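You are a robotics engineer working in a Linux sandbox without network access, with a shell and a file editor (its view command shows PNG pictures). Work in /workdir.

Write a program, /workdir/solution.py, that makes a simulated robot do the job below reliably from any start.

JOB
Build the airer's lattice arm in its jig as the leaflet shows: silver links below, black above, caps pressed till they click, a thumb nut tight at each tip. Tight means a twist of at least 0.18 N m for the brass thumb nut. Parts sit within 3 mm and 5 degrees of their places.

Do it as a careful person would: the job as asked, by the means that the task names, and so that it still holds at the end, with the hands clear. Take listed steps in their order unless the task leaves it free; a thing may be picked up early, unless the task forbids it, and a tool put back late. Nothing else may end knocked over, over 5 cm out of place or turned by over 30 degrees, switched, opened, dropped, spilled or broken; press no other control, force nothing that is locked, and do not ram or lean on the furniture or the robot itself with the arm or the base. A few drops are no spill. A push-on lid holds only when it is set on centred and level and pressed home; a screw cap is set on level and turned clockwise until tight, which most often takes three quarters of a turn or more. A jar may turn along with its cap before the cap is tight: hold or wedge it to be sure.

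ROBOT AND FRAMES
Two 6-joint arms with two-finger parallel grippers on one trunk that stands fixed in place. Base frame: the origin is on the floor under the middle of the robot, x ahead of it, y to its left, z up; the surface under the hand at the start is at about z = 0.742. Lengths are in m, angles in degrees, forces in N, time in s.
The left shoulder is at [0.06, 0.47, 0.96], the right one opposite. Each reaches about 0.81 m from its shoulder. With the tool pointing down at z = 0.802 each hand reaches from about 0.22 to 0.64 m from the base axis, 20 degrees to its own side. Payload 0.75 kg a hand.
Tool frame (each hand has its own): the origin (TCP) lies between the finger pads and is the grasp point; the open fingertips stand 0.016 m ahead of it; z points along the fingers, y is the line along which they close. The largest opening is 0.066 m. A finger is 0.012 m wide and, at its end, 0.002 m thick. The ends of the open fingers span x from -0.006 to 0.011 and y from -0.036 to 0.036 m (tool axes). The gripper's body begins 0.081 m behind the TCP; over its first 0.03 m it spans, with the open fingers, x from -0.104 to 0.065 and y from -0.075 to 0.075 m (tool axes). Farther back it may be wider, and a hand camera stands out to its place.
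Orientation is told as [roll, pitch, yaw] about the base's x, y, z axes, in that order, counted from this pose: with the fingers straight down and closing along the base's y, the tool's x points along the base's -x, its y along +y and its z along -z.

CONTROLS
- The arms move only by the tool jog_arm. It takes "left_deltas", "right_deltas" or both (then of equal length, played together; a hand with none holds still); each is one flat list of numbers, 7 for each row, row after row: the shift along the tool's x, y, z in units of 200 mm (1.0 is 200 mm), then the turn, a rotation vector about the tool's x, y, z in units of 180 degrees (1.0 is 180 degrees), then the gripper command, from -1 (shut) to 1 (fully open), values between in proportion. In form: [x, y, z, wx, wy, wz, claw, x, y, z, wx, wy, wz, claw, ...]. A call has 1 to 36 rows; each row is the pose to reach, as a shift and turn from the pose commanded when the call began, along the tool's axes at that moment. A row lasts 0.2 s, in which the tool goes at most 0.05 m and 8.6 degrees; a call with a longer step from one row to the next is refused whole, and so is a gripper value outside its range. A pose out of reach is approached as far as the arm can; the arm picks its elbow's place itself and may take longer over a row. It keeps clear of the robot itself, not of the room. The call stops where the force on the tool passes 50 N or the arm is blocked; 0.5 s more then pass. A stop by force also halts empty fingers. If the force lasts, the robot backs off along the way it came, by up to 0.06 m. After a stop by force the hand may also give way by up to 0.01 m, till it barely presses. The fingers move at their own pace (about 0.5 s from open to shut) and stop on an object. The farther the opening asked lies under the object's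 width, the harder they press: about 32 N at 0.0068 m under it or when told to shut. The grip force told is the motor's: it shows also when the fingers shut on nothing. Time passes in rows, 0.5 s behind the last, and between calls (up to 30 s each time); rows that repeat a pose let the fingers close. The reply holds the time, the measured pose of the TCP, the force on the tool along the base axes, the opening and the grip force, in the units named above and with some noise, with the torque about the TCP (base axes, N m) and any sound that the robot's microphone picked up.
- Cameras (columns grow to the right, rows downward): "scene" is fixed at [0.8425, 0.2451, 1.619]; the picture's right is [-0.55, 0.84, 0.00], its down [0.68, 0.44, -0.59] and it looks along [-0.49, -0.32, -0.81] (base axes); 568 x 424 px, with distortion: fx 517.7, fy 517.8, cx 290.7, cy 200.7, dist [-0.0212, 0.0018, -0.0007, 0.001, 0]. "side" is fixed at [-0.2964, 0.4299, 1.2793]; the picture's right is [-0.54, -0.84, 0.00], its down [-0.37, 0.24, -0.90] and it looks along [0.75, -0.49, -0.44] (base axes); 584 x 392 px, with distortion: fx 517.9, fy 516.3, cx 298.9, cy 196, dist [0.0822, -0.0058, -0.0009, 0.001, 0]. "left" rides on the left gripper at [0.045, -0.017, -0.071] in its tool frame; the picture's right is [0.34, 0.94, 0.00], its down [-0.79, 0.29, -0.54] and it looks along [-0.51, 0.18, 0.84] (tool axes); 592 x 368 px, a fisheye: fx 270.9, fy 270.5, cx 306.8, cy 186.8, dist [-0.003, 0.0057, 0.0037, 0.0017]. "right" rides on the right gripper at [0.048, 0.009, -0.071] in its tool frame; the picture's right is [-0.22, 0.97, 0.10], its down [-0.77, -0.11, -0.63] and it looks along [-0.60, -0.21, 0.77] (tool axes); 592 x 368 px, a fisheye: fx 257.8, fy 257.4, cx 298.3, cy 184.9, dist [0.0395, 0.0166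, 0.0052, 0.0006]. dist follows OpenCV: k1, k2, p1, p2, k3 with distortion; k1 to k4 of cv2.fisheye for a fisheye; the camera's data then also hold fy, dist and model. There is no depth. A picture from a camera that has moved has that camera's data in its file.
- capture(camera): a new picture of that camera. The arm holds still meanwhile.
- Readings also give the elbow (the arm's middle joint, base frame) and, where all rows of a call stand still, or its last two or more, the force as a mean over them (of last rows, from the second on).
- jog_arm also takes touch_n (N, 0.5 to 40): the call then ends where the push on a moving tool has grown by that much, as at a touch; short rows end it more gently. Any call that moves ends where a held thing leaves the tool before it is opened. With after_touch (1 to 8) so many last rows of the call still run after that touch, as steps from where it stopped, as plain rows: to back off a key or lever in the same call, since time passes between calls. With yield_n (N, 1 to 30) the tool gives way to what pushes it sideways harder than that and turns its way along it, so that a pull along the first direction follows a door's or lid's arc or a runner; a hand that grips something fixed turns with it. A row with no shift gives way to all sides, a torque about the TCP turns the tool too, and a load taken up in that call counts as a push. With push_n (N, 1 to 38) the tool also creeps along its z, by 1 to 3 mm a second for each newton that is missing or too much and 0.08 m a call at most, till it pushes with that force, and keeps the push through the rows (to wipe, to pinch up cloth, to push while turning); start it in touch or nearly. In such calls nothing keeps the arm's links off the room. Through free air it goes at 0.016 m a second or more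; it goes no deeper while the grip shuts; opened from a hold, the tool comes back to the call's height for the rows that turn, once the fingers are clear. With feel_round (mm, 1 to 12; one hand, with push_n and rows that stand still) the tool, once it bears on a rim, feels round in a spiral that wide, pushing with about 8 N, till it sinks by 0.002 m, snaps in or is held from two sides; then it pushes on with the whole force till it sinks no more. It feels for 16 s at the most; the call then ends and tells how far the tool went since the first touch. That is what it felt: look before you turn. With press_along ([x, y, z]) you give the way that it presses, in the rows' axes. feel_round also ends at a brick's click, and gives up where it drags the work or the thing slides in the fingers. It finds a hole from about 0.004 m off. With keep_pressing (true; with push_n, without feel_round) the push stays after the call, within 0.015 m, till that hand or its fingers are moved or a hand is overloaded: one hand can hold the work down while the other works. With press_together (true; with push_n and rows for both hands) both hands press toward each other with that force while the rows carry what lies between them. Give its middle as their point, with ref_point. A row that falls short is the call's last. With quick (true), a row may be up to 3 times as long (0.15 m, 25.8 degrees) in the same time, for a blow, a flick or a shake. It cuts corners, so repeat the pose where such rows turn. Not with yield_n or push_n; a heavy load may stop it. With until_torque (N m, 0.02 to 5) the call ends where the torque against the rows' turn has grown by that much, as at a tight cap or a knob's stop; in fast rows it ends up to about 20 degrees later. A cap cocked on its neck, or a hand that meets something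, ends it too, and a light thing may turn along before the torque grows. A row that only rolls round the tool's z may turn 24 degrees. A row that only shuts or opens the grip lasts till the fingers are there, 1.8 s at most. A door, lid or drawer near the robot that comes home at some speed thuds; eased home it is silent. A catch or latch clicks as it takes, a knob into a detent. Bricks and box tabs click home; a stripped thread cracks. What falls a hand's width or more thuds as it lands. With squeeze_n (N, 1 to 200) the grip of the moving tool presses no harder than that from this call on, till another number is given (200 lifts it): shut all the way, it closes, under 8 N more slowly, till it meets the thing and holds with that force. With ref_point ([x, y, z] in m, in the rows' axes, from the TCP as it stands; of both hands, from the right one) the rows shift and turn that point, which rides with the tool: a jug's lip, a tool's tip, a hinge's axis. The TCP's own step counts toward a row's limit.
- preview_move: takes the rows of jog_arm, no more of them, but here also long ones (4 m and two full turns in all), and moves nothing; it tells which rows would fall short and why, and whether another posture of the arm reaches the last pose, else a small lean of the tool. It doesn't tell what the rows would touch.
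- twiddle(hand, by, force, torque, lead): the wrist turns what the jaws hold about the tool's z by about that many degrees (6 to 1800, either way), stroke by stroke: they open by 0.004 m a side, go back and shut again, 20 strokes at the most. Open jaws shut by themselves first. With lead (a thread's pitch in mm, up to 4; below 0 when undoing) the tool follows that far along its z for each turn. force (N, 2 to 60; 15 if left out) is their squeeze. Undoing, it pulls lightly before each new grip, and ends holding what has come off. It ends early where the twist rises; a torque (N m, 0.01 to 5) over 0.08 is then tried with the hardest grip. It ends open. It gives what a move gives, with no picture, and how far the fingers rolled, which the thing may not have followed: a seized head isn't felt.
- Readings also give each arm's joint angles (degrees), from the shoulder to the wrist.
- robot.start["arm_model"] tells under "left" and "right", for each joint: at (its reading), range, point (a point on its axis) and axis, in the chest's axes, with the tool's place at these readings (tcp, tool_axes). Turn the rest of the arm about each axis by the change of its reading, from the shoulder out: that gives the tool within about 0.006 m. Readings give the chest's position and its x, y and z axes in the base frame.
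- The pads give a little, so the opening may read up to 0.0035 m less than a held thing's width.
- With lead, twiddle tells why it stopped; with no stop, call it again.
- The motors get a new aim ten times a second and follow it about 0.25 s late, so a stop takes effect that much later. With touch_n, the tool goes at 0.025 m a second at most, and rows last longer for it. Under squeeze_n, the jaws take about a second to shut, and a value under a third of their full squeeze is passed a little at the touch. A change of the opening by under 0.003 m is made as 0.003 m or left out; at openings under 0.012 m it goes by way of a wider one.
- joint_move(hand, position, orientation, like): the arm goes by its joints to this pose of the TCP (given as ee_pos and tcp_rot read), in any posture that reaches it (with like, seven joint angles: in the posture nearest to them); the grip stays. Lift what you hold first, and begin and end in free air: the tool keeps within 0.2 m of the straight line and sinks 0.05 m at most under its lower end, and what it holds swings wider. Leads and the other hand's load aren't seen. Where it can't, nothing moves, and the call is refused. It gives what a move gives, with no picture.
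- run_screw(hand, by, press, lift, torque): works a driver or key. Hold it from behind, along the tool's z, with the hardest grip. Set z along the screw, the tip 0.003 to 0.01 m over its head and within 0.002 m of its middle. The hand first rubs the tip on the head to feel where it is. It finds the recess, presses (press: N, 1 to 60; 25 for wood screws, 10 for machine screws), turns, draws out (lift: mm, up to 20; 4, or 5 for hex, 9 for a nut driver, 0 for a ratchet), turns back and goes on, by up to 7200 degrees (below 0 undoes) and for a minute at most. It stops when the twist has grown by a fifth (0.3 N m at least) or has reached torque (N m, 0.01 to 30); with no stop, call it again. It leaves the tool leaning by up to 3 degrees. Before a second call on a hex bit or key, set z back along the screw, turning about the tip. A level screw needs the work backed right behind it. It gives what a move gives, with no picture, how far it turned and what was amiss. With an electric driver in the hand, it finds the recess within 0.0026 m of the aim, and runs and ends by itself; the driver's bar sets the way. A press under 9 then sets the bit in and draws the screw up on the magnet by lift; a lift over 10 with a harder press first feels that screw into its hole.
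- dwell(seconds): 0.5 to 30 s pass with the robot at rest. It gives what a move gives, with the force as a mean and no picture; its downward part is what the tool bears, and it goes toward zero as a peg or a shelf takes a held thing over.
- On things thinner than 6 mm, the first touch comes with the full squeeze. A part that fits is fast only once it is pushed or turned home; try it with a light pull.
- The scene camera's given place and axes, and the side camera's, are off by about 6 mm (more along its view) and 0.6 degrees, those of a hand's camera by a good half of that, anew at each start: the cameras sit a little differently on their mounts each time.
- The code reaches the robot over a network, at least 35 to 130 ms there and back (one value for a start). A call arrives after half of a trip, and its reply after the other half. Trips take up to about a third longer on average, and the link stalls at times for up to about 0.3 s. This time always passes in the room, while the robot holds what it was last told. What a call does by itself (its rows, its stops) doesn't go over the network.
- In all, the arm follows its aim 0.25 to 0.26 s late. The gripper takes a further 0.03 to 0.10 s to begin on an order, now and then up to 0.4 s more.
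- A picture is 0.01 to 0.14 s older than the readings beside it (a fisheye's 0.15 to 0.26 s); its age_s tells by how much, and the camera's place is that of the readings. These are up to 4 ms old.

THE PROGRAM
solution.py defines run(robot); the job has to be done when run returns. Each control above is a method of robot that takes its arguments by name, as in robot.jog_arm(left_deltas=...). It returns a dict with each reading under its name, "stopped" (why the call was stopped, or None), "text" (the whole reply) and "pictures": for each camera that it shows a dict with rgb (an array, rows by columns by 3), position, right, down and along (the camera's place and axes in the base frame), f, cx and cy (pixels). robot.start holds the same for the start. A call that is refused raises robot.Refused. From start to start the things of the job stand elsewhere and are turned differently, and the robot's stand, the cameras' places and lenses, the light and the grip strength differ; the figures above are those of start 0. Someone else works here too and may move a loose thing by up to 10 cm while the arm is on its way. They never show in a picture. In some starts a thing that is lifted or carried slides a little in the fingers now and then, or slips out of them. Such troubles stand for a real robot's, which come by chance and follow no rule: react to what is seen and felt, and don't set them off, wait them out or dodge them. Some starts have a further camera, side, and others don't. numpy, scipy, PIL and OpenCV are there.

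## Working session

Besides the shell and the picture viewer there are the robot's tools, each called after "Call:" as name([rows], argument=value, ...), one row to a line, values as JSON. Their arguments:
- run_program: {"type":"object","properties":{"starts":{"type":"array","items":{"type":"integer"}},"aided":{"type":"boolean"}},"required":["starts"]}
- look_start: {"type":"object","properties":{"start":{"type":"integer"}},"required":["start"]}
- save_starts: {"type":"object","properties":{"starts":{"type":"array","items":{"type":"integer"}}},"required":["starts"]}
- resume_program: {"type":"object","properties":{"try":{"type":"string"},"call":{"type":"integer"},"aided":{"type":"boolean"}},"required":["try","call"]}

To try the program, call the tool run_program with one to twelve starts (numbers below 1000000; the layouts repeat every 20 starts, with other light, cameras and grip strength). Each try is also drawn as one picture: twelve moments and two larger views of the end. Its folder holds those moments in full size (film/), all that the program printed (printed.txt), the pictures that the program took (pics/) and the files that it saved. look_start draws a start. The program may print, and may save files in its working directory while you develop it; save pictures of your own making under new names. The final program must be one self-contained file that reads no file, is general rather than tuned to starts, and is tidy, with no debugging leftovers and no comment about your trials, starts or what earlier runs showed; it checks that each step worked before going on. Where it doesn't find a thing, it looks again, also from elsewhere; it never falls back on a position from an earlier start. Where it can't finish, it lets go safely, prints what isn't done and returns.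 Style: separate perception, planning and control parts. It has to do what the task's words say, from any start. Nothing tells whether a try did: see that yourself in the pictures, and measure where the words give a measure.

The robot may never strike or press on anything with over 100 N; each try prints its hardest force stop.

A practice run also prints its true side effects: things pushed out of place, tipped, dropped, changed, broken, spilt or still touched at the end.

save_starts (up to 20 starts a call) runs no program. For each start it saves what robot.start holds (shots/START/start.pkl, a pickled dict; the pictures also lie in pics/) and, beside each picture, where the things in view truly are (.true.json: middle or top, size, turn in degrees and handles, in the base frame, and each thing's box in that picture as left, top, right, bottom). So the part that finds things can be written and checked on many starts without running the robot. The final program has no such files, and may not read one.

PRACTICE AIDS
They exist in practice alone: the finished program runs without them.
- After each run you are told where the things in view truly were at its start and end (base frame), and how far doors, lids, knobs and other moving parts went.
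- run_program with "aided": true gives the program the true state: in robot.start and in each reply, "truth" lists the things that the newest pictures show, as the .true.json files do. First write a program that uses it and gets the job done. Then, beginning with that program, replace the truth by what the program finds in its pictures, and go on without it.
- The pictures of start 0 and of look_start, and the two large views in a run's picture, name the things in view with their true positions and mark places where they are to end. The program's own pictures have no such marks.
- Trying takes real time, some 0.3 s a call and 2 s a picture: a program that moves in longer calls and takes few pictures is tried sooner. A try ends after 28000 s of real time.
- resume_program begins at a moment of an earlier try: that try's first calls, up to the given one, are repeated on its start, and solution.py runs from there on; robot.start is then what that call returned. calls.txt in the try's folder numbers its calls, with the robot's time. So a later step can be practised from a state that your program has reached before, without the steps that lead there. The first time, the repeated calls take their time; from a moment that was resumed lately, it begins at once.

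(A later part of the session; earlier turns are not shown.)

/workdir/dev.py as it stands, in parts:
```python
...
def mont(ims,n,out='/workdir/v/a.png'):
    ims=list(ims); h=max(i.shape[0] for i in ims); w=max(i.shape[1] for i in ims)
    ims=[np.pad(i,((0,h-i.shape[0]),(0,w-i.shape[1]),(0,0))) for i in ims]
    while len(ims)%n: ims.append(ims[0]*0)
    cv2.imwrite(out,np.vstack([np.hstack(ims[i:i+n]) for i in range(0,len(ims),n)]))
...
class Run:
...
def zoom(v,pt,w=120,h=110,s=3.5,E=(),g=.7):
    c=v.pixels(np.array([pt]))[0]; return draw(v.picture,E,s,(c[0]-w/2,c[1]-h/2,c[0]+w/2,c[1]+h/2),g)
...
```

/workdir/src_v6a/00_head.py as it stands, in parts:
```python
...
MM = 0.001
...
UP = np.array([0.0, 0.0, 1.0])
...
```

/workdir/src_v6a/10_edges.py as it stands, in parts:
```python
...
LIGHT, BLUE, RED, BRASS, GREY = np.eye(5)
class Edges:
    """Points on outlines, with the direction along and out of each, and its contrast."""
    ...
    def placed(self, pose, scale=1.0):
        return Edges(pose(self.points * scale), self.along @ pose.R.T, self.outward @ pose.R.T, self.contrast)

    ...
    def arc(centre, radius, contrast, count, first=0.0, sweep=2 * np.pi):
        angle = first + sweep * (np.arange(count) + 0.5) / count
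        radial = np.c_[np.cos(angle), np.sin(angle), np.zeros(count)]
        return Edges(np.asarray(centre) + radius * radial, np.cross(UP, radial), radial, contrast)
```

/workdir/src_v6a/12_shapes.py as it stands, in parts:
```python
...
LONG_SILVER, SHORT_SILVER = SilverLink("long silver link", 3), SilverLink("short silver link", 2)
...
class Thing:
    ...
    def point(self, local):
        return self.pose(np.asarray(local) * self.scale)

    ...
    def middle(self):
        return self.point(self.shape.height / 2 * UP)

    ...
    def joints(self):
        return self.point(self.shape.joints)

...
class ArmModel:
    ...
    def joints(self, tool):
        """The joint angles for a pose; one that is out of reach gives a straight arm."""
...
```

```bash
cd /workdir && cat > t66.py <<'E'
from dev import *
R=Run('030_start1'); ims=[]
for i,k in ((107,112),(110,112),(112,116),(116,116),(87,91),(91,91)):
    v=R[i]; t=max((t for t in R[k].things if t.shape is LONG_SILVER),key=lambda t:t.middle[1])
    for j in (0,1):
        J=t.shape.joints[j]; E=[Edges.arc(J+8.2*MM*UP,5.2*MM,LIGHT,16).placed(v.into@t.pose,t.scale),Edges.arc(J+18.6*MM*UP,3.1*MM,LIGHT,8).placed(v.into@t.pose,t.scale)]
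        im=zoom(v,t.point(J+8*MM*UP),64,64,5.5,E); cv2.putText(im,str(i),(2,14),0,.5,(0,255,255)); ims.append(im)
mont(ims,4)
E
python t66.py
```

```text
(no output)
```

View /workdir/v/a.png

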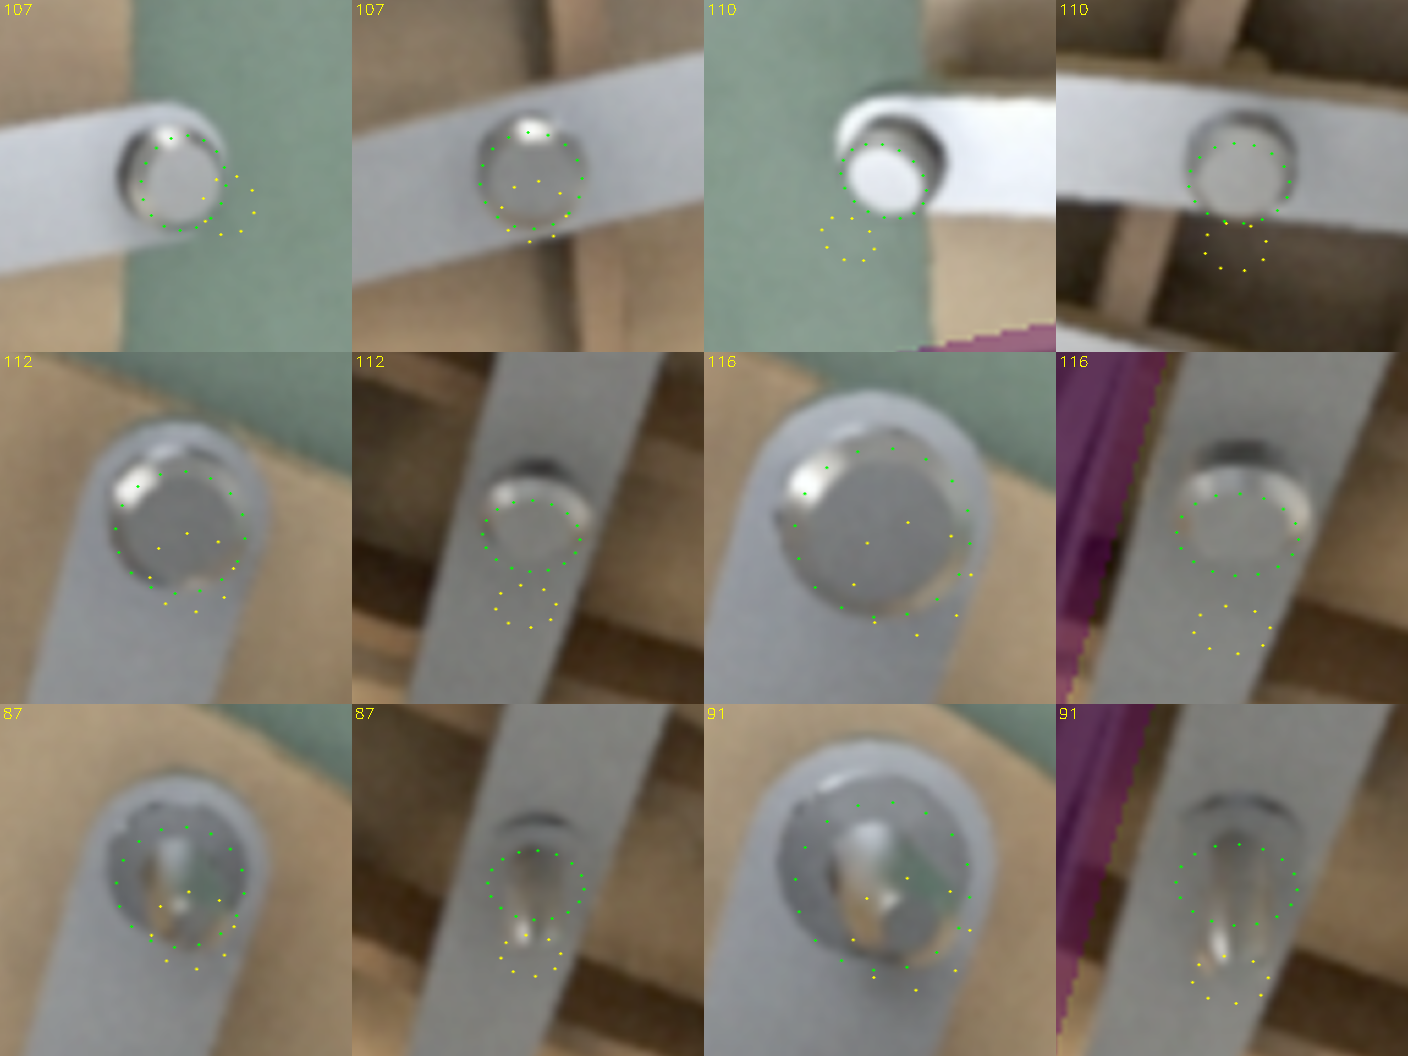

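```bash
cd /workdir && rm -rf src_v6a && cp -r src src_v6a && wc -l src/*.py && cat src/00_head.py src/10_edges.py
```

```text
   141 src/00_head.py
    45 src/10_edges.py
   408 src/12_shapes.py
   153 src/20_vision.py
   267 src/22_calib.py
   334 src/24_things.py
   301 src/30_plan.py
   305 src/40_control.py
   349 src/50_job.py
  2303 total
"""Builds the airer's lattice arm in its jig with two hands.

The leaflet's order is kept: long and short silver links, long and short black
links, eight caps, two thumb nuts.  Every grasp and every fit is guided by the
camera of the hand that does it, since the arms' own readings are too coarse.

Parts of this file: geometry, shapes of the things, perception, planning,
control, and the job itself.  Lengths are in metres and angles in radians.
"""
import contextlib
import copy
import itertools
import time
from collections import Counter, namedtuple

import cv2
import numpy as np
from scipy.spatial.transform import Rotation

MM = 0.001
DEG = np.pi / 180
UP = np.array([0.0, 0.0, 1.0])
SIDES = ("left", "right")


class Failed(Exception):
    """A step did not work; the text says why."""


# =============================================================================
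# Geometry
# =============================================================================

def rot_y(angle):
    c, s = np.cos(angle), np.sin(angle)
    return np.array([[c, 0, s], [0, 1, 0], [-s, 0, c]])


def rot_z(angle):
    c, s = np.cos(angle), np.sin(angle)
    return np.array([[c, -s, 0], [s, c, 0], [0, 0, 1]])


def rot(vector):
    return cv2.Rodrigues(np.array(vector, float))[0]


def rotvec(matrix):
    return Rotation.from_matrix(matrix).as_rotvec()


def norm(vectors):
    return np.linalg.norm(vectors, axis=-1)


def unit(vectors):
    return vectors / np.maximum(norm(vectors), 1e-12)[..., None]


def wrap(angle, period=2 * np.pi):
    return (angle + period / 2) % period - period / 2


def ramp(value, zero, one):
    return np.clip((value - zero) / (one - zero), 0, 1)


def grid(*axes):
    """All combinations of the values on the axes, one a row."""
    return np.stack(np.meshgrid(*axes, indexing="ij"), -1).reshape(-1, len(axes))


def segment_distance(points, a, b):
    """Distance of points from the segments a-b; the arguments broadcast."""
    span = b - a
    along = np.sum((points - a) * span, -1) / np.maximum(np.sum(span * span, -1), 1e-12)
    return norm(points - a - np.clip(along, 0, 1)[..., None] * span)


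class Pose:
    """A rigid motion: position p and axes R."""

    def __init__(self, p=(0, 0, 0), R=None):
        self.p = np.array(p, float)
        self.R = np.eye(3) if R is None else R

    def __matmul__(self, other):
        return Pose(self.p + self.R @ other.p, self.R @ other.R)

    def __call__(self, points):
        return np.asarray(points, float) @ self.R.T + self.p

    def inverse(self):
        return Pose(-self.R.T @ self.p, self.R.T)

    def shifted(self, shift):
        return Pose(self.p + shift, self.R)

    def raised(self, height):
        return self.shifted(height * UP)

    def nudged(self, step):
        """Shifted by step[:3] and turned by step[3:6], both in the outer frame."""
        return Pose(self.p + step[:3], rot(step[3:6]) @ self.R)

    def step_to(self, other):
        return np.r_[other.p - self.p, rotvec(other.R @ self.R.T)]

    @property
    def yaw(self):
        return np.arctan2(self.R[1, 0], self.R[0, 0])

    @property
    def tilt(self):
        return np.arccos(np.clip(self.R[2, 2], -1, 1))


def spread(sideways, height, tilt, yaw):
    """A tolerance or a doubt about a pose, from millimetres and degrees."""
    return np.r_[np.array([sideways, sideways, height]) * MM, np.array([tilt, tilt, yaw]) * DEG]


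def seek(score, points, pivot, covariance):
    """The shift and turn about the pivot that give the points the best score, in three ever finer stages."""
    draws, root = np.random.default_rng(0), np.linalg.cholesky(covariance)
    best = np.zeros((1, 6))
    for stage, count in enumerate((5000, 1200, 1200)):
        steps = np.resize(best, (count, 6)) + draws.normal(size=(count, 6)) @ root.T * 1.2 / 3.5 ** stage
        turns = Rotation.from_rotvec(steps[:, 3:]).as_matrix().transpose(0, 2, 1)
        best = steps[np.argsort(-score((points - pivot) @ turns + pivot + steps[:, None, :3], stage))[:8]]
    return best[0]


def jacobian(function, x, steps):
    """The function's value at x and its derivatives, one a column."""
    value = function(x)
    columns = [(function(x + step * axis) - value) / step
               for step, axis in zip(steps, np.eye(len(x)))]
    return value, np.stack(columns, -1)


# =============================================================================
# Shapes of the things
# =============================================================================

# The qualities of a colour (see qualities()).  An edge's contrast tells which of
# them are higher inside the outline than outside.
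LIGHT, BLUE, RED, BRASS, GREY = np.eye(5)


class Edges:
    """Points on outlines, with the direction along and out of each, and its contrast."""

    def __init__(self, points, along, outward, contrast):
        self.points = np.asarray(points, float)
        self.along = np.broadcast_to(np.asarray(along, float), self.points.shape)
        self.outward = np.broadcast_to(np.asarray(outward, float), self.points.shape)
        self.contrast = np.broadcast_to(contrast, (len(self.points), len(LIGHT)))

    def __len__(self):
        return len(self.points)

    def __getitem__(self, chosen):
        return Edges(self.points[chosen], self.along[chosen], self.outward[chosen], self.contrast[chosen])

    def placed(self, pose, scale=1.0):
        return Edges(pose(self.points * scale), self.along @ pose.R.T, self.outward @ pose.R.T, self.contrast)

    @staticmethod
    def join(parts):
        return Edges(*(np.concatenate([getattr(part, name) for part in parts])
                       for name in ("points", "along", "outward", "contrast")))

    @staticmethod
    def line(a, b, outward, contrast, count):
        a, b = np.asarray(a, float), np.asarray(b, float)
        shares = (np.arange(count)[:, None] + 0.5) / count
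        return Edges(a + shares * (b - a), unit(b - a), outward, contrast)

    @staticmethod
    def arc(centre, radius, contrast, count, first=0.0, sweep=2 * np.pi):
        angle = first + sweep * (np.arange(count) + 0.5) / count
        radial = np.c_[np.cos(angle), np.sin(angle), np.zeros(count)]
        return Edges(np.asarray(centre) + radius * radial, np.cross(UP, radial), radial, contrast)
```

```bash
cd /workdir && cat src/12_shapes.py src/20_vision.py
```

```text
class Prism:
    """An upright solid: all within radius of the segment a-b, from low to high."""

    def __init__(self, a, b, radius, low, high):
        self.a, self.b = np.array(a[:2], float), np.array(b[:2], float)
        self.radius, self.low, self.high = radius, low, high

    def hides(self, points, eye, margin):
        """Whether the solid, grown by margin, lies between the points and the eye."""
        rise = np.maximum(eye[2] - points[:, 2], 1e-6)
        enter = np.maximum((self.low - margin - points[:, 2]) / rise, 0)
        leave = (self.high + margin - points[:, 2]) / rise
        shares = np.linspace(enter, leave, 7)[..., None]
        path = points[:, :2] + shares * (eye[:2] - points[:, :2])
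        return (leave > enter) & (segment_distance(path, self.a, self.b).min(0) < self.radius + margin)

    def rim(self, contrast, spacing=2 * MM):
        """The outline of the top face."""
        a, b = np.r_[self.a, self.high], np.r_[self.b, self.high]
        count = int(np.pi * self.radius / spacing) + 2
        if norm(b - a) == 0:
            return Edges.arc(a, self.radius, contrast, 2 * count)
        side = np.cross(UP, unit(b - a))
        first = np.arctan2(side[1], side[0])
        return Edges.join(
            [Edges.arc(a, self.radius, contrast, count, first, np.pi),
             Edges.arc(b, self.radius, contrast, count, first + np.pi, np.pi)]
            + [Edges.line(a + self.radius * out, b + self.radius * out, out, contrast,
                          int(norm(b - a) / spacing / 1.5)) for out in (side, -side)])

    def silhouette(self, eye, contrast, spacing=2 * MM):
        """The outline as it is seen from the eye."""
        rim = self.rim(contrast, spacing)
        facing = np.sum(rim.outward * (eye - rim.points), -1) > 0
        top = rim[facing != (eye[2] > self.high)]
        foot = rim[facing != (eye[2] < self.low)].placed(Pose((0, 0, self.low - self.high)))
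        return Edges.join([top, foot] + self.flanks(eye, contrast, spacing))

    def flanks(self, eye, contrast, spacing=2 * MM):
        """The two upright lines that bound a cylinder as it is seen from the eye."""
        toward = eye[:2] - self.a
        if norm(self.b - self.a) > 0 or norm(toward) < 2 * self.radius:
            return []
        slant = norm(toward) / norm(eye - np.r_[self.a, self.high])
        lines = []
        for sign in (1, -1):
            angle = np.arctan2(toward[1], toward[0]) + sign * np.arccos(self.radius / norm(toward))
            out = rot_z(angle)[:, 0]
            foot = np.r_[self.a, 0] + self.radius * out
            lines.append(Edges.line(foot + self.low * UP, foot + self.high * UP, out, contrast,
                                    int((self.high - self.low) * slant / spacing) + 1))
        return lines


def cylinder(centre, radius, low, high):
    return Prism(centre, centre, radius, low, high)


# The kit's sizes are given at scale 1; its true scale is measured with the jig.
PITCH = 75 * MM
SPLAY = 40 * DEG

# Crossings of the lattice as (across, along), link by link in the leaflet's
# order.  A short link's second crossing is a tip of the arm.
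SILVER_SEATS = [((-1, 0), (0, -1), (1, -2)), ((-1, 2), (0, 1), (1, 0)), ((-1, -2), (0, -3)), ((1, 2), (0, 3))]
BLACK_SEATS = [((-1, 0), (0, 1), (1, 2)), ((-1, -2), (0, -1), (1, 0)), ((-1, 2), (0, 3)), ((1, -2), (0, -3))]
TIPS = [(0, 3), (0, -3)]
PIVOTS = [crossing for seat in SILVER_SEATS for crossing in seat if crossing not in TIPS]


def node(crossing):
    """Where a crossing lies in the jig's frame."""
    return PITCH * np.array([crossing[0] * np.sin(SPLAY), crossing[1] * np.cos(SPLAY), 0])


def spans(seats):
    return [(node(a), node(b)) for seat in seats for a, b in zip(seat, seat[1:])]


class JigShape:
    """The blue plate.  Its frame has x away from the robot and y along the arm."""

    name = "jig"
    half = np.array([68.9, 195.15, 0]) * MM
    foot = -4.05 * MM
    ground = -6.3 * MM
    seat = 13.7 * MM
    socket_top = 12.9 * MM
    stripe_top = 1.26 * MM

    def __init__(self):
        sockets = [node(crossing) for crossing in PIVOTS + TIPS]
        self.posts = [cylinder((a + b) / 2, 3.6 * MM, 0, 16.8 * MM) for a, b in spans(BLACK_SEATS)]
        self.solids = [cylinder(centre, 9.35 * MM, 0, self.socket_top) for centre in sockets] + self.posts
        self.stripes = [Prism(a, b, 4.11 * MM, 0, self.stripe_top) for a, b in spans(SILVER_SEATS)]
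        self.marks = [Edges.arc(centre + self.socket_top * UP, 6.1 * MM, -LIGHT, 16) for centre in sockets]
        for a, b in spans(SILVER_SEATS):
            inset, side = 11 * MM * unit(b - a), np.cross(UP, unit(b - a))
            for out in (side, -side):
                shift = 4.11 * MM * out + self.stripe_top * UP
                self.marks.append(Edges.line(a + inset + shift, b - inset + shift, out, -BLUE, 12))

    def edges(self, eye):
        corners = self.half * [(1, 1, 0), (-1, 1, 0), (-1, -1, 0), (1, -1, 0), (1, 1, 0)]
        lines = []
        for a, b in zip(corners, corners[1:]):
            out = unit(a + b)
            drop = self.foot * UP * (out @ (eye - a) > 0)
            lines.append(Edges.line(a + drop, b + drop, out, BLUE, int(norm(b - a) / (4 * MM))))
        return Edges.join(lines + self.marks)


class LinkShape:
    """A flat link along x, with its underside at z = 0."""

    is_link = True

    def __init__(self, name, joints):
        self.name = name
        self.joints = PITCH * np.outer(np.arange(joints) - (joints - 1) / 2, [1, 0, 0])
        self.body = Prism(self.joints[0], self.joints[-1], self.radius, 0, self.height)
        self.solids = [self.body]
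        self.symmetries = [0, np.pi]


class SilverLink(LinkShape):
    """A link with pins above and their heads below; a short one has its brass stud at +x."""

    radius = 8.0 * MM
    height = 3.0 * MM
    washer_top = 4.0 * MM
    pin_top = 18.6 * MM
    stud_top = 21.2 * MM
    foot = -5.2 * MM
    slack = 2.3 * MM

    def __init__(self, name, joints):
        super().__init__(name, joints)
        self.has_stud = joints == 2
        tops = [self.pin_top, self.stud_top] if self.has_stud else [self.pin_top] * joints
        self.pins = [cylinder(joint, 3.1 * MM, self.washer_top, top) for joint, top in zip(self.joints, tops)]
        self.solids += self.pins
        if self.has_stud:
            self.symmetries = [0]

    def edges(self, eye):
        washers = Edges.join([Edges.arc(joint + self.washer_top * UP, 6 * MM, -LIGHT, 24) for joint in self.joints])
        far_rims = washers[np.sum(washers.outward * unit(eye - washers.points), -1) < 0.1]
        return Edges.join([self.body.rim(GREY + 0.6 * LIGHT, 1.5 * MM), far_rims])

    @staticmethod
    def likeness(looks, wood):
        return ramp(looks @ GREY, -0.27, -0.12) * ramp((looks - wood) @ LIGHT, -0.65, -0.4)


class BlackLink(LinkShape):
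    radius = 7.9 * MM
    height = 4.0 * MM
    hole = 3.6 * MM
    foot = 0.0
    slack = 4 * MM
    has_stud = False

    def edges(self, eye):
        contrast = 0.7 * (GREY - LIGHT)
        holes = Edges.join([Edges.arc(joint + self.height * UP, self.hole, -contrast, 16) for joint in self.joints])
        sight = unit(eye - holes.points)
        near_rims = holes[(np.sum(holes.outward * sight, -1) > -0.05) & (sight[:, 2] > 0.68)]
        return Edges.join([self.body.silhouette(eye, contrast, 1.5 * MM), near_rims])

    @staticmethod
    def likeness(looks, wood):
        return ramp(looks @ GREY, -0.3, -0.15) * ramp((looks - wood) @ LIGHT, 0, -0.3)


class RoundShape:
    """A cap or nut, standing on z = 0 as it is fitted."""

    foot = 0.0
    is_link = has_stud = False
    joints = np.zeros((1, 3))
    symmetries = np.arange(0, 360, 15) * DEG

    def __init__(self):
        self.body = cylinder((0, 0), self.radius, 0, self.height)
        self.solids = [self.body]


class CapShape(RoundShape):
    name = "cap"
    radius = 7.3 * MM
    height = 12.4 * MM
    slack = 5 * MM

    def edges(self, eye):
        return self.body.silhouette(eye, RED, 1.2 * MM)

    @staticmethod
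    def likeness(looks, wood):
        return ramp((looks - wood) @ RED, 0.35, 0.75)


class NutShape(RoundShape):
    """A knurled wheel on a narrower collar."""

    name = "thumb nut"
    radius = 12.35 * MM
    height = 11.9 * MM
    collar = 2.8 * MM
    hole = 2.9 * MM
    slack = 10 * MM
    lead = 1 * MM

    def edges(self, eye):
        """Only the wheel's face and the bore's mouth count, since the sides mirror whatever is near."""
        face, mouth = (self.height, self.height) if eye[2] > self.height / 2 else (self.collar, 0)
        rim = Edges.arc(face * UP, self.radius, BRASS + 0.3 * LIGHT, 54)
        far_rim = rim[np.sum(rim.outward * unit(eye - rim.points), -1) < 0.1]
        return Edges.join([far_rim, Edges.arc(mouth * UP, self.hole, -LIGHT, 24)])

    @staticmethod
    def likeness(looks, wood):
        return ramp((looks - wood) @ BRASS, 0.12, 0.35)


JIG, CAP, NUT = JigShape(), CapShape(), NutShape()
LONG_SILVER, SHORT_SILVER = SilverLink("long silver link", 3), SilverLink("short silver link", 2)
LONG_BLACK, SHORT_BLACK = BlackLink("long black link", 3), BlackLink("short black link", 2)


class Fingers:
    """The fingers in the tool's frame, from points (x, distance behind the pad, z) in mm."""

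    END = 15.6 * MM
    FRONT = 8.35 * MM
    PAD = np.array([3.5, 0, 11.4]) * MM
    CORNER = np.array([FRONT, 0, END])
    BODY = grid(np.linspace(-104, 65, 8), np.linspace(-75, 75, 7), [-81]) * MM
    BLADE = [(8.4, 0, 15.6), (8.4, 2.2, 15.6), (-1.4, 0, 15.6), (-1.4, 2.2, 15.6), (16, 3.5, -22),
             (16, 18, -22), (-31, 8, -68), (-31, 35, -68), (10, 8, -68), (10, 35, -68)]
    KNUCKLE = [(16, 4, -22), (16, 22, -22), (21, 5, -32), (21, 24, -32), (20, 6, -44),
               (20, 30, -44), (12, 8, -68), (12, 40, -68), (0, 8, -68), (0, 40, -68)]

    ENVELOPE = np.concatenate([np.linspace(a, b, 6) * [1, sign, 1] * MM for sign in (1, -1) for a, b in (
        ((8, 32, 16), (25, 60, -45)), ((25, 60, -45), (25, 75, -95)), ((50, 15, -74), (62, 10, -82)),
        ((-2, 32, 16), (-25, 62, -45)), ((-25, 62, -45), (-25, 75, -95)), ((-97, 18, -90), (-108, 18, -123)))])

    @staticmethod
    def points(points, sign, opening):
        return (np.array(points) * MM + [0, opening / 2, 0]) * [1, sign, 1]

    @classmethod
    def edges(cls, opening):
        lines = []
        for sign in (1, -1):
            for a, b, out, count in (((8.35, 2.2, 15.6), (14.7, 15.3, -15.5), (1, sign, 0), 20),
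                                     ((7.3, 0, 15.6), (-0.4, 0, 15.6), (0, -sign, 1), 12),
                                     ((-1.4, 0, 15.6), (-17.5, 4.4, -29.5), (0, -sign, 0), 25)):
                lines.append(Edges.line(*cls.points([a, b], sign, opening), out, -LIGHT, count))
        return Edges.join(lines)

    @classmethod
    def outline(cls, opening):
        """Points along the corners of both blades, from the tips up."""
        tips, roots = np.array(cls.BLADE[:4]), [(16, 3.5, -22), (16, 18, -22), (-15, 3.5, -22), (-15, 18, -22)]
        points = np.concatenate([tips + share * (roots - tips) for share in (0, 0.1, 0.2, 0.4, 0.7, 1)])
        points = np.r_[points, (tips[:2] + tips[2:]) / 2]
        return np.concatenate([cls.points(points, sign, opening) for sign in (1, -1)])

    @classmethod
    def hulls(cls, opening):
        for sign, corners in itertools.product((1, -1), (cls.BLADE, cls.KNUCKLE)):
            pairs = itertools.combinations(cls.points(corners, sign, opening), 2)
            yield np.concatenate([np.linspace(a, b, 6) for a, b in pairs])


class Thing:
    """A shape at a pose, at the kit's scale, and the views that showed it there."""

    def __init__(self, shape, pose, scale, views=()):
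        self.shape, self.pose, self.scale, self.views = shape, pose, scale, list(views)

    def at(self, pose):
        return Thing(self.shape, pose, self.scale, self.views)

    def turned(self, turn):
        """The thing turned about its middle, by a turn that is given in the outer frame."""
        return self.at(Pose(self.middle, turn) @ self.pose.shifted(-self.middle))

    def end_for_end(self):
        """A link turned round, or a cap or nut turned over."""
        return self.turned(rot(np.pi * self.pose.R[:, 2 if self.shape.is_link else 1]))

    def alikes(self):
        """The thing in all poses that make no difference to it."""
        return [self.at(self.pose @ Pose(R=rot_z(turn))) for turn in self.shape.symmetries]

    def point(self, local):
        return self.pose(np.asarray(local) * self.scale)

    def local(self, points):
        return self.pose.inverse()(points) / self.scale

    @property
    def middle(self):
        return self.point(self.shape.height / 2 * UP)

    @property
    def joints(self):
        return self.point(self.shape.joints)

    @property
    def width(self):
        return 2 * self.shape.radius * self.scale

    @property
    def bottom(self):
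        """The height of the thing's lowest point."""
        ends = self.point([joint + z * UP for joint in self.shape.joints for z in (self.shape.foot, self.shape.height)])
        return ends[:, 2].min() - self.width / 2 * np.sin(self.pose.tilt)

    def core(self):
        """Points that are spread through the thing, a little inside its outline."""
        rim = self.shape.body.rim(GREY, (7 if self.shape.is_link else 4) * MM)
        return self.point(rim.points - 0.3 * self.shape.radius * rim.outward - self.shape.height / 2 * UP)

    def distance(self, points):
        """How far the points are from the thing's outline, seen from above."""
        a, b = self.point(self.shape.joints[[0, -1]] + self.shape.height / 2 * UP)[:, :2]
        return segment_distance(points[..., :2], a, b) - self.shape.radius * self.scale

    def sits_in(self, place):
        """Whether the thing is down in a place, but for its shape's slack."""
        return self.pose.tilt < 15 * DEG and any(
            norm(apart[:, :2]).max() < 3 * MM and abs(apart[:, 2]).max() < self.shape.slack
            for apart in (alike.joints - place.joints for alike in self.alikes()))

    def solids(self):
        """Upright solids that enclose the thing."""
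        solids = []
        for solid in self.shape.solids:
            ends = self.point([np.r_[end, z] for end in (solid.a, solid.b) for z in (solid.low, solid.high)])
            radius = solid.radius * self.scale
            solids.append(Prism(ends[0], ends[-1], radius, ends[:, 2].min(),
                                ends[:, 2].max() + radius * np.sin(self.pose.tilt)))
        return solids

    def hides(self, points, eye, margin):
        points, eye = self.local(points), self.local(eye)
        return np.any([solid.hides(points, eye, margin) for solid in self.shape.solids], 0)


class ArmModel:
    """An arm's nominal kinematics: waist, shoulder, elbow, forearm roll, wrist pitch and roll."""

    def __init__(self, side, start):
        model = start["arm_model"][side]
        shoulder, elbow, wrist = np.array(model["point"])[[1, 3, 5]]
        self.side = side
        self.signs = np.array([-1, 1, 1, -1, 1, -1]) if side == "left" else np.ones(6)
        self.shoulder = start["chest position"] + shoulder
        self.upper, self.fore, self.hand = norm(np.diff([shoulder, elbow, wrist, model["tcp"]], axis=0))
        self.bend = np.arccos((elbow - shoulder)[2] / self.upper) - model["at"][1] * DEG

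    def frames(self, q):
        """The tool's pose, and a point on each joint's axis and that axis."""
        waist = rot_z(q[0])
        elbow = self.shoulder + self.upper * (waist @ rot_y(q[1] + self.bend))[:, 2]
        fore = waist @ rot_y(q[1] + q[2]) @ rot_z(q[3])
        wrist = elbow + self.fore * fore[:, 2]
        tool = fore @ rot_y(q[4]) @ rot_z(q[5])
        points = [self.shoulder, self.shoulder, elbow, wrist, wrist, wrist]
        axes = [UP, waist[:, 1], waist[:, 1], fore[:, 2], fore[:, 1], tool[:, 2]]
        return Pose(wrist + self.hand * tool[:, 2], tool), points, axes

    def pose(self, q):
        return self.frames(q)[0]

    def rates(self, q, focus=(0, 0, 0)):
        """Shift of a point of the tool, and the tool's turn, for a turn of each joint."""
        tool, points, axes = self.frames(q)
        return np.r_[np.cross(axes, tool(focus) - np.array(points)).T, np.array(axes).T]

    def joints(self, tool):
        """The joint angles for a pose; one that is out of reach gives a straight arm."""
        wrist = tool((0, 0, -self.hand)) - self.shoulder
        cosine = (wrist @ wrist - self.upper ** 2 - self.fore ** 2) / (2 * self.upper * self.fore)
        elbow = np.arccos(np.clip(cosine, -1, 1))
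        waist = np.arctan2(wrist[1], wrist[0])
        shoulder = np.arctan2(norm(wrist[:2]), wrist[2]) - np.arctan2(
            self.fore * np.sin(elbow), self.upper + self.fore * np.cos(elbow))
        rest = (rot_z(waist) @ rot_y(shoulder + elbow)).T @ tool.R
        return np.array([waist, shoulder - self.bend, elbow + self.bend, np.arctan2(rest[1, 2], rest[0, 2]),
                         np.arccos(np.clip(rest[2, 2], -1, 1)), np.arctan2(rest[2, 1], -rest[2, 0])])

    def read_pose(self, reply):
        turn = Rotation.from_euler("xyz", reply[self.side + "_tcp_rot"], degrees=True).as_matrix()
        return Pose(reply[self.side + "_ee_pos"], turn @ rot_y(np.pi))

    def read_joints(self, reply):
        """The told joint angles, made finer with the told pose."""
        q = np.delete(reply[self.side + "_joint angles"], 2) * DEG * self.signs
        weight = np.repeat([7.0, 1.0], 3)
        rates = weight[:, None] * self.rates(q)
        miss = weight * self.pose(q).step_to(self.read_pose(reply))
        return q + np.linalg.solve(rates.T @ rates + np.eye(6), rates.T @ miss)


# =============================================================================
# Perception: pictures and the fitting of outlines
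# =============================================================================

class Picture:
    """One picture, its lens and the place that the robot tells for the camera."""

    def __init__(self, data, white=(1, 1, 1)):
        self.focal = np.array([data["f"], data.get("fy", data["f"])])
        self.centre = np.array([data["cx"], data["cy"]])
        self.fisheye = data.get("model") == "fisheye"
        self.dist = np.array(data.get("dist", np.zeros(5)), float)
        u, _, vt = np.linalg.svd(np.c_[data["right"], data["down"], data["along"]])
        self.told = Pose(data["position"], u @ vt)
        self.rgb = cv2.GaussianBlur(np.asarray(data["rgb"], np.float32), (0, 0), 0.7) / np.float32(white)
        self.white = white  # dbg
        self.usable = np.zeros(self.rgb.shape[:2], np.uint8)
        self.usable[3:-3, 3:-3] = 1
        if self.fisheye:
            self._cut_dark_corners()

    def _cut_dark_corners(self):
        rows, columns = np.indices(self.usable.shape)
        radius = np.hypot(columns - self.centre[0], rows - self.centre[1])
        lit = radius[self.rgb.max(2) > 20]
        if lit.size:
            self.usable[radius > np.percentile(lit, 99.9) - 5] = 0

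    def project(self, points):
        """Pixels of points that are given in the camera's frame."""
        xy, z = points[..., :2], points[..., 2]
        if self.fisheye:
            off_axis = np.maximum(norm(xy), 1e-9)
            angle = np.arctan2(off_axis, z)
            bend = np.polyval(np.r_[self.dist[::-1], 1], np.minimum(angle, 1.5) ** 2)
            flat = xy * (angle * bend / off_axis)[..., None]
        else:
            k1, k2, p1, p2, k3 = self.dist
            flat = xy / np.maximum(z, 1e-3)[..., None]
            x, y = np.moveaxis(np.clip(flat, -1, 1), -1, 0)
            r2 = x * x + y * y
            flat = flat * (1 + r2 * (k1 + r2 * (k2 + r2 * k3)))[..., None] + np.stack(
                [2 * p1 * x * y + p2 * (r2 + 2 * x * x), p1 * (r2 + 2 * y * y) + 2 * p2 * x * y], -1)
        return flat * self.focal + self.centre

    def cover(self, points, margin=3):
        """Marks what lies behind a convex body (camera frame) as hidden, with a margin in pixels."""
        hull = cv2.convexHull(np.round(self.project(points)).astype(np.int32))
        cv2.fillConvexPoly(self.usable, hull, 0)
        cv2.polylines(self.usable, [hull], True, 0, 2 * margin + 1)

    def shows(self, pixels):
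        return sample(self.usable, pixels, cv2.INTER_NEAREST) > 0


def sample(image, pixels, mode=cv2.INTER_LINEAR):
    """The image's values at an array of pixels."""
    flat = np.clip(pixels, -9, 9999).reshape(-1, 2).astype(np.float32)
    count = len(flat)
    block = np.resize(flat, (count // 512 + 1, 512, 2))
    values = cv2.remap(image, block, None, mode, borderMode=cv2.BORDER_REPLICATE)
    return values.reshape((-1,) + image.shape[2:])[:count].reshape(pixels.shape[:-1] + image.shape[2:])


def edge_pixels(picture, edges, points=None):
    """Pixels of edges (camera frame), and the directions there from inside to outside."""
    points = edges.points if points is None else points
    pixels = picture.project(points)
    along = unit(picture.project(points + 1e-4 * edges.along) - pixels)
    across = np.stack([along[..., 1], -along[..., 0]], -1)
    outward = picture.project(points + 1e-4 * edges.outward) - pixels
    return pixels, across * np.where(np.sum(across * outward, -1) < 0, -1, 1)[..., None]


def qualities(rgb):
    """How light, blue, red, brassy and grey colours are; only the first depends on the light."""
    r, g, b = np.moveaxis(np.log(rgb + 5), -1, 0)
    tint = r - 2 * g + b
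    return np.stack([(r + g + b) / 3, b - r, tint, g - b, -np.hypot(b - r, tint)], -1)


def edge_support(picture, edges, points, width):
    """For each placing of the edges' points, the summed evidence in the picture."""
    pixels, across = edge_pixels(picture, edges, points)
    inside, outside = (qualities(sample(picture.rgb, pixels + k * across)) for k in (-width, width))
    strength = np.sum((inside - outside) * edges.contrast, -1)
    return np.sum(np.tanh(strength / 0.4) * picture.shows(pixels), -1)


def measure_edges(picture, edges, reach):
    """Seeks each edge within reach (pixels): where it is, its normal, and whether found."""
    pixels, across = edge_pixels(picture, edges)
    offsets = np.arange(-reach - 3, reach + 3.01, 0.5)
    line = pixels[:, None] + offsets[:, None] * across[:, None]
    side = (across[:, ::-1] * [1, -1])[:, None]
    profile = sum(sample(picture.rgb, line + k * side) for k in (-1, 0, 1)) / 3
    looks = qualities(profile)
    strength = np.sum(np.maximum((looks[:, :-6] - looks[:, 6:]) * edges.contrast[:, None], -0.05), -1)
    change = profile[:, :-6] - profile[:, 6:]
    offsets = offsets[3:-3]
    rows = np.arange(len(pixels))
    nearness = np.exp(-0.5 * (offsets / reach) ** 2) * (abs(offsets) <= reach)
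    best = np.argmax(strength * nearness, 1)
    slope = np.sum((profile[:, 1:-5] - profile[:, 5:-1]) * unit(change[rows, best])[:, None], -1)
    close = abs(np.arange(len(offsets)) - best[:, None]) <= 2
    peak = np.argmax(np.where(close, slope, -np.inf), 1)
    before, top, after = (slope[rows, peak + k] for k in (-1, 0, 1))
    fraction = np.clip(0.5 * (after - before) / np.maximum(2 * top - before - after, 1e-6), -1, 1)
    seen = pixels + (offsets[peak] + 0.5 * fraction)[:, None] * across
    found = (strength[rows, best] > 0.1) & (top > 4) & picture.shows(pixels) & picture.shows(seen)
    return seen, across, found


class Fit:
    """The parameters that lay a model's edges on the edges in pictures.

    model(x) lists (picture, edges in that camera's frame), and spread tells how
    far x may be from zero, as standard deviations or as a covariance.
    """

    EDGE_NOISE = 0.7

    def __init__(self, model, spread, reaches=(6, 3, 2), start=None):
        spread = np.asarray(spread, float)
        prior = np.diag(spread ** -2) if spread.ndim == 1 else np.linalg.inv(spread)
        self.x = np.zeros(len(prior)) if start is None else np.array(start, float)
        for reach in reaches:
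            self._improve(model, prior, reach)

    def _improve(self, model, prior, reach):
        placed = model(self.x)
        seen, across, found = (np.concatenate(column) for column in
                               zip(*(measure_edges(picture, edges, reach) for picture, edges in placed)))

        def misses(x):
            pixels = np.concatenate([picture.project(edges.points) for picture, edges in model(x)])
            return np.sum((pixels - seen) * across, -1)

        miss, slopes = jacobian(misses, self.x, np.full(len(self.x), 1e-5))
        step = np.zeros(len(self.x))
        for tolerance in np.geomspace(reach, max(0.5, reach / 5), 6):
            weight = found / (1 + ((miss + slopes @ step) / tolerance) ** 2) ** 2 / self.EDGE_NOISE ** 2
            self.information = (slopes.T * weight) @ slopes
            self.covariance = np.linalg.inv(self.information + prior)
            step = -self.covariance @ ((slopes.T * weight) @ miss + prior @ self.x)
        self.x = self.x + step
        self.miss = miss + slopes @ step
        self.agrees = found & (abs(self.miss) < 1.0)
        self.shown = np.concatenate([picture.shows(picture.project(edges.points)) for picture, edges in placed])
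        self.count = int(self.agrees.sum())
        self.share = self.count / max(1, self.shown.sum())
```

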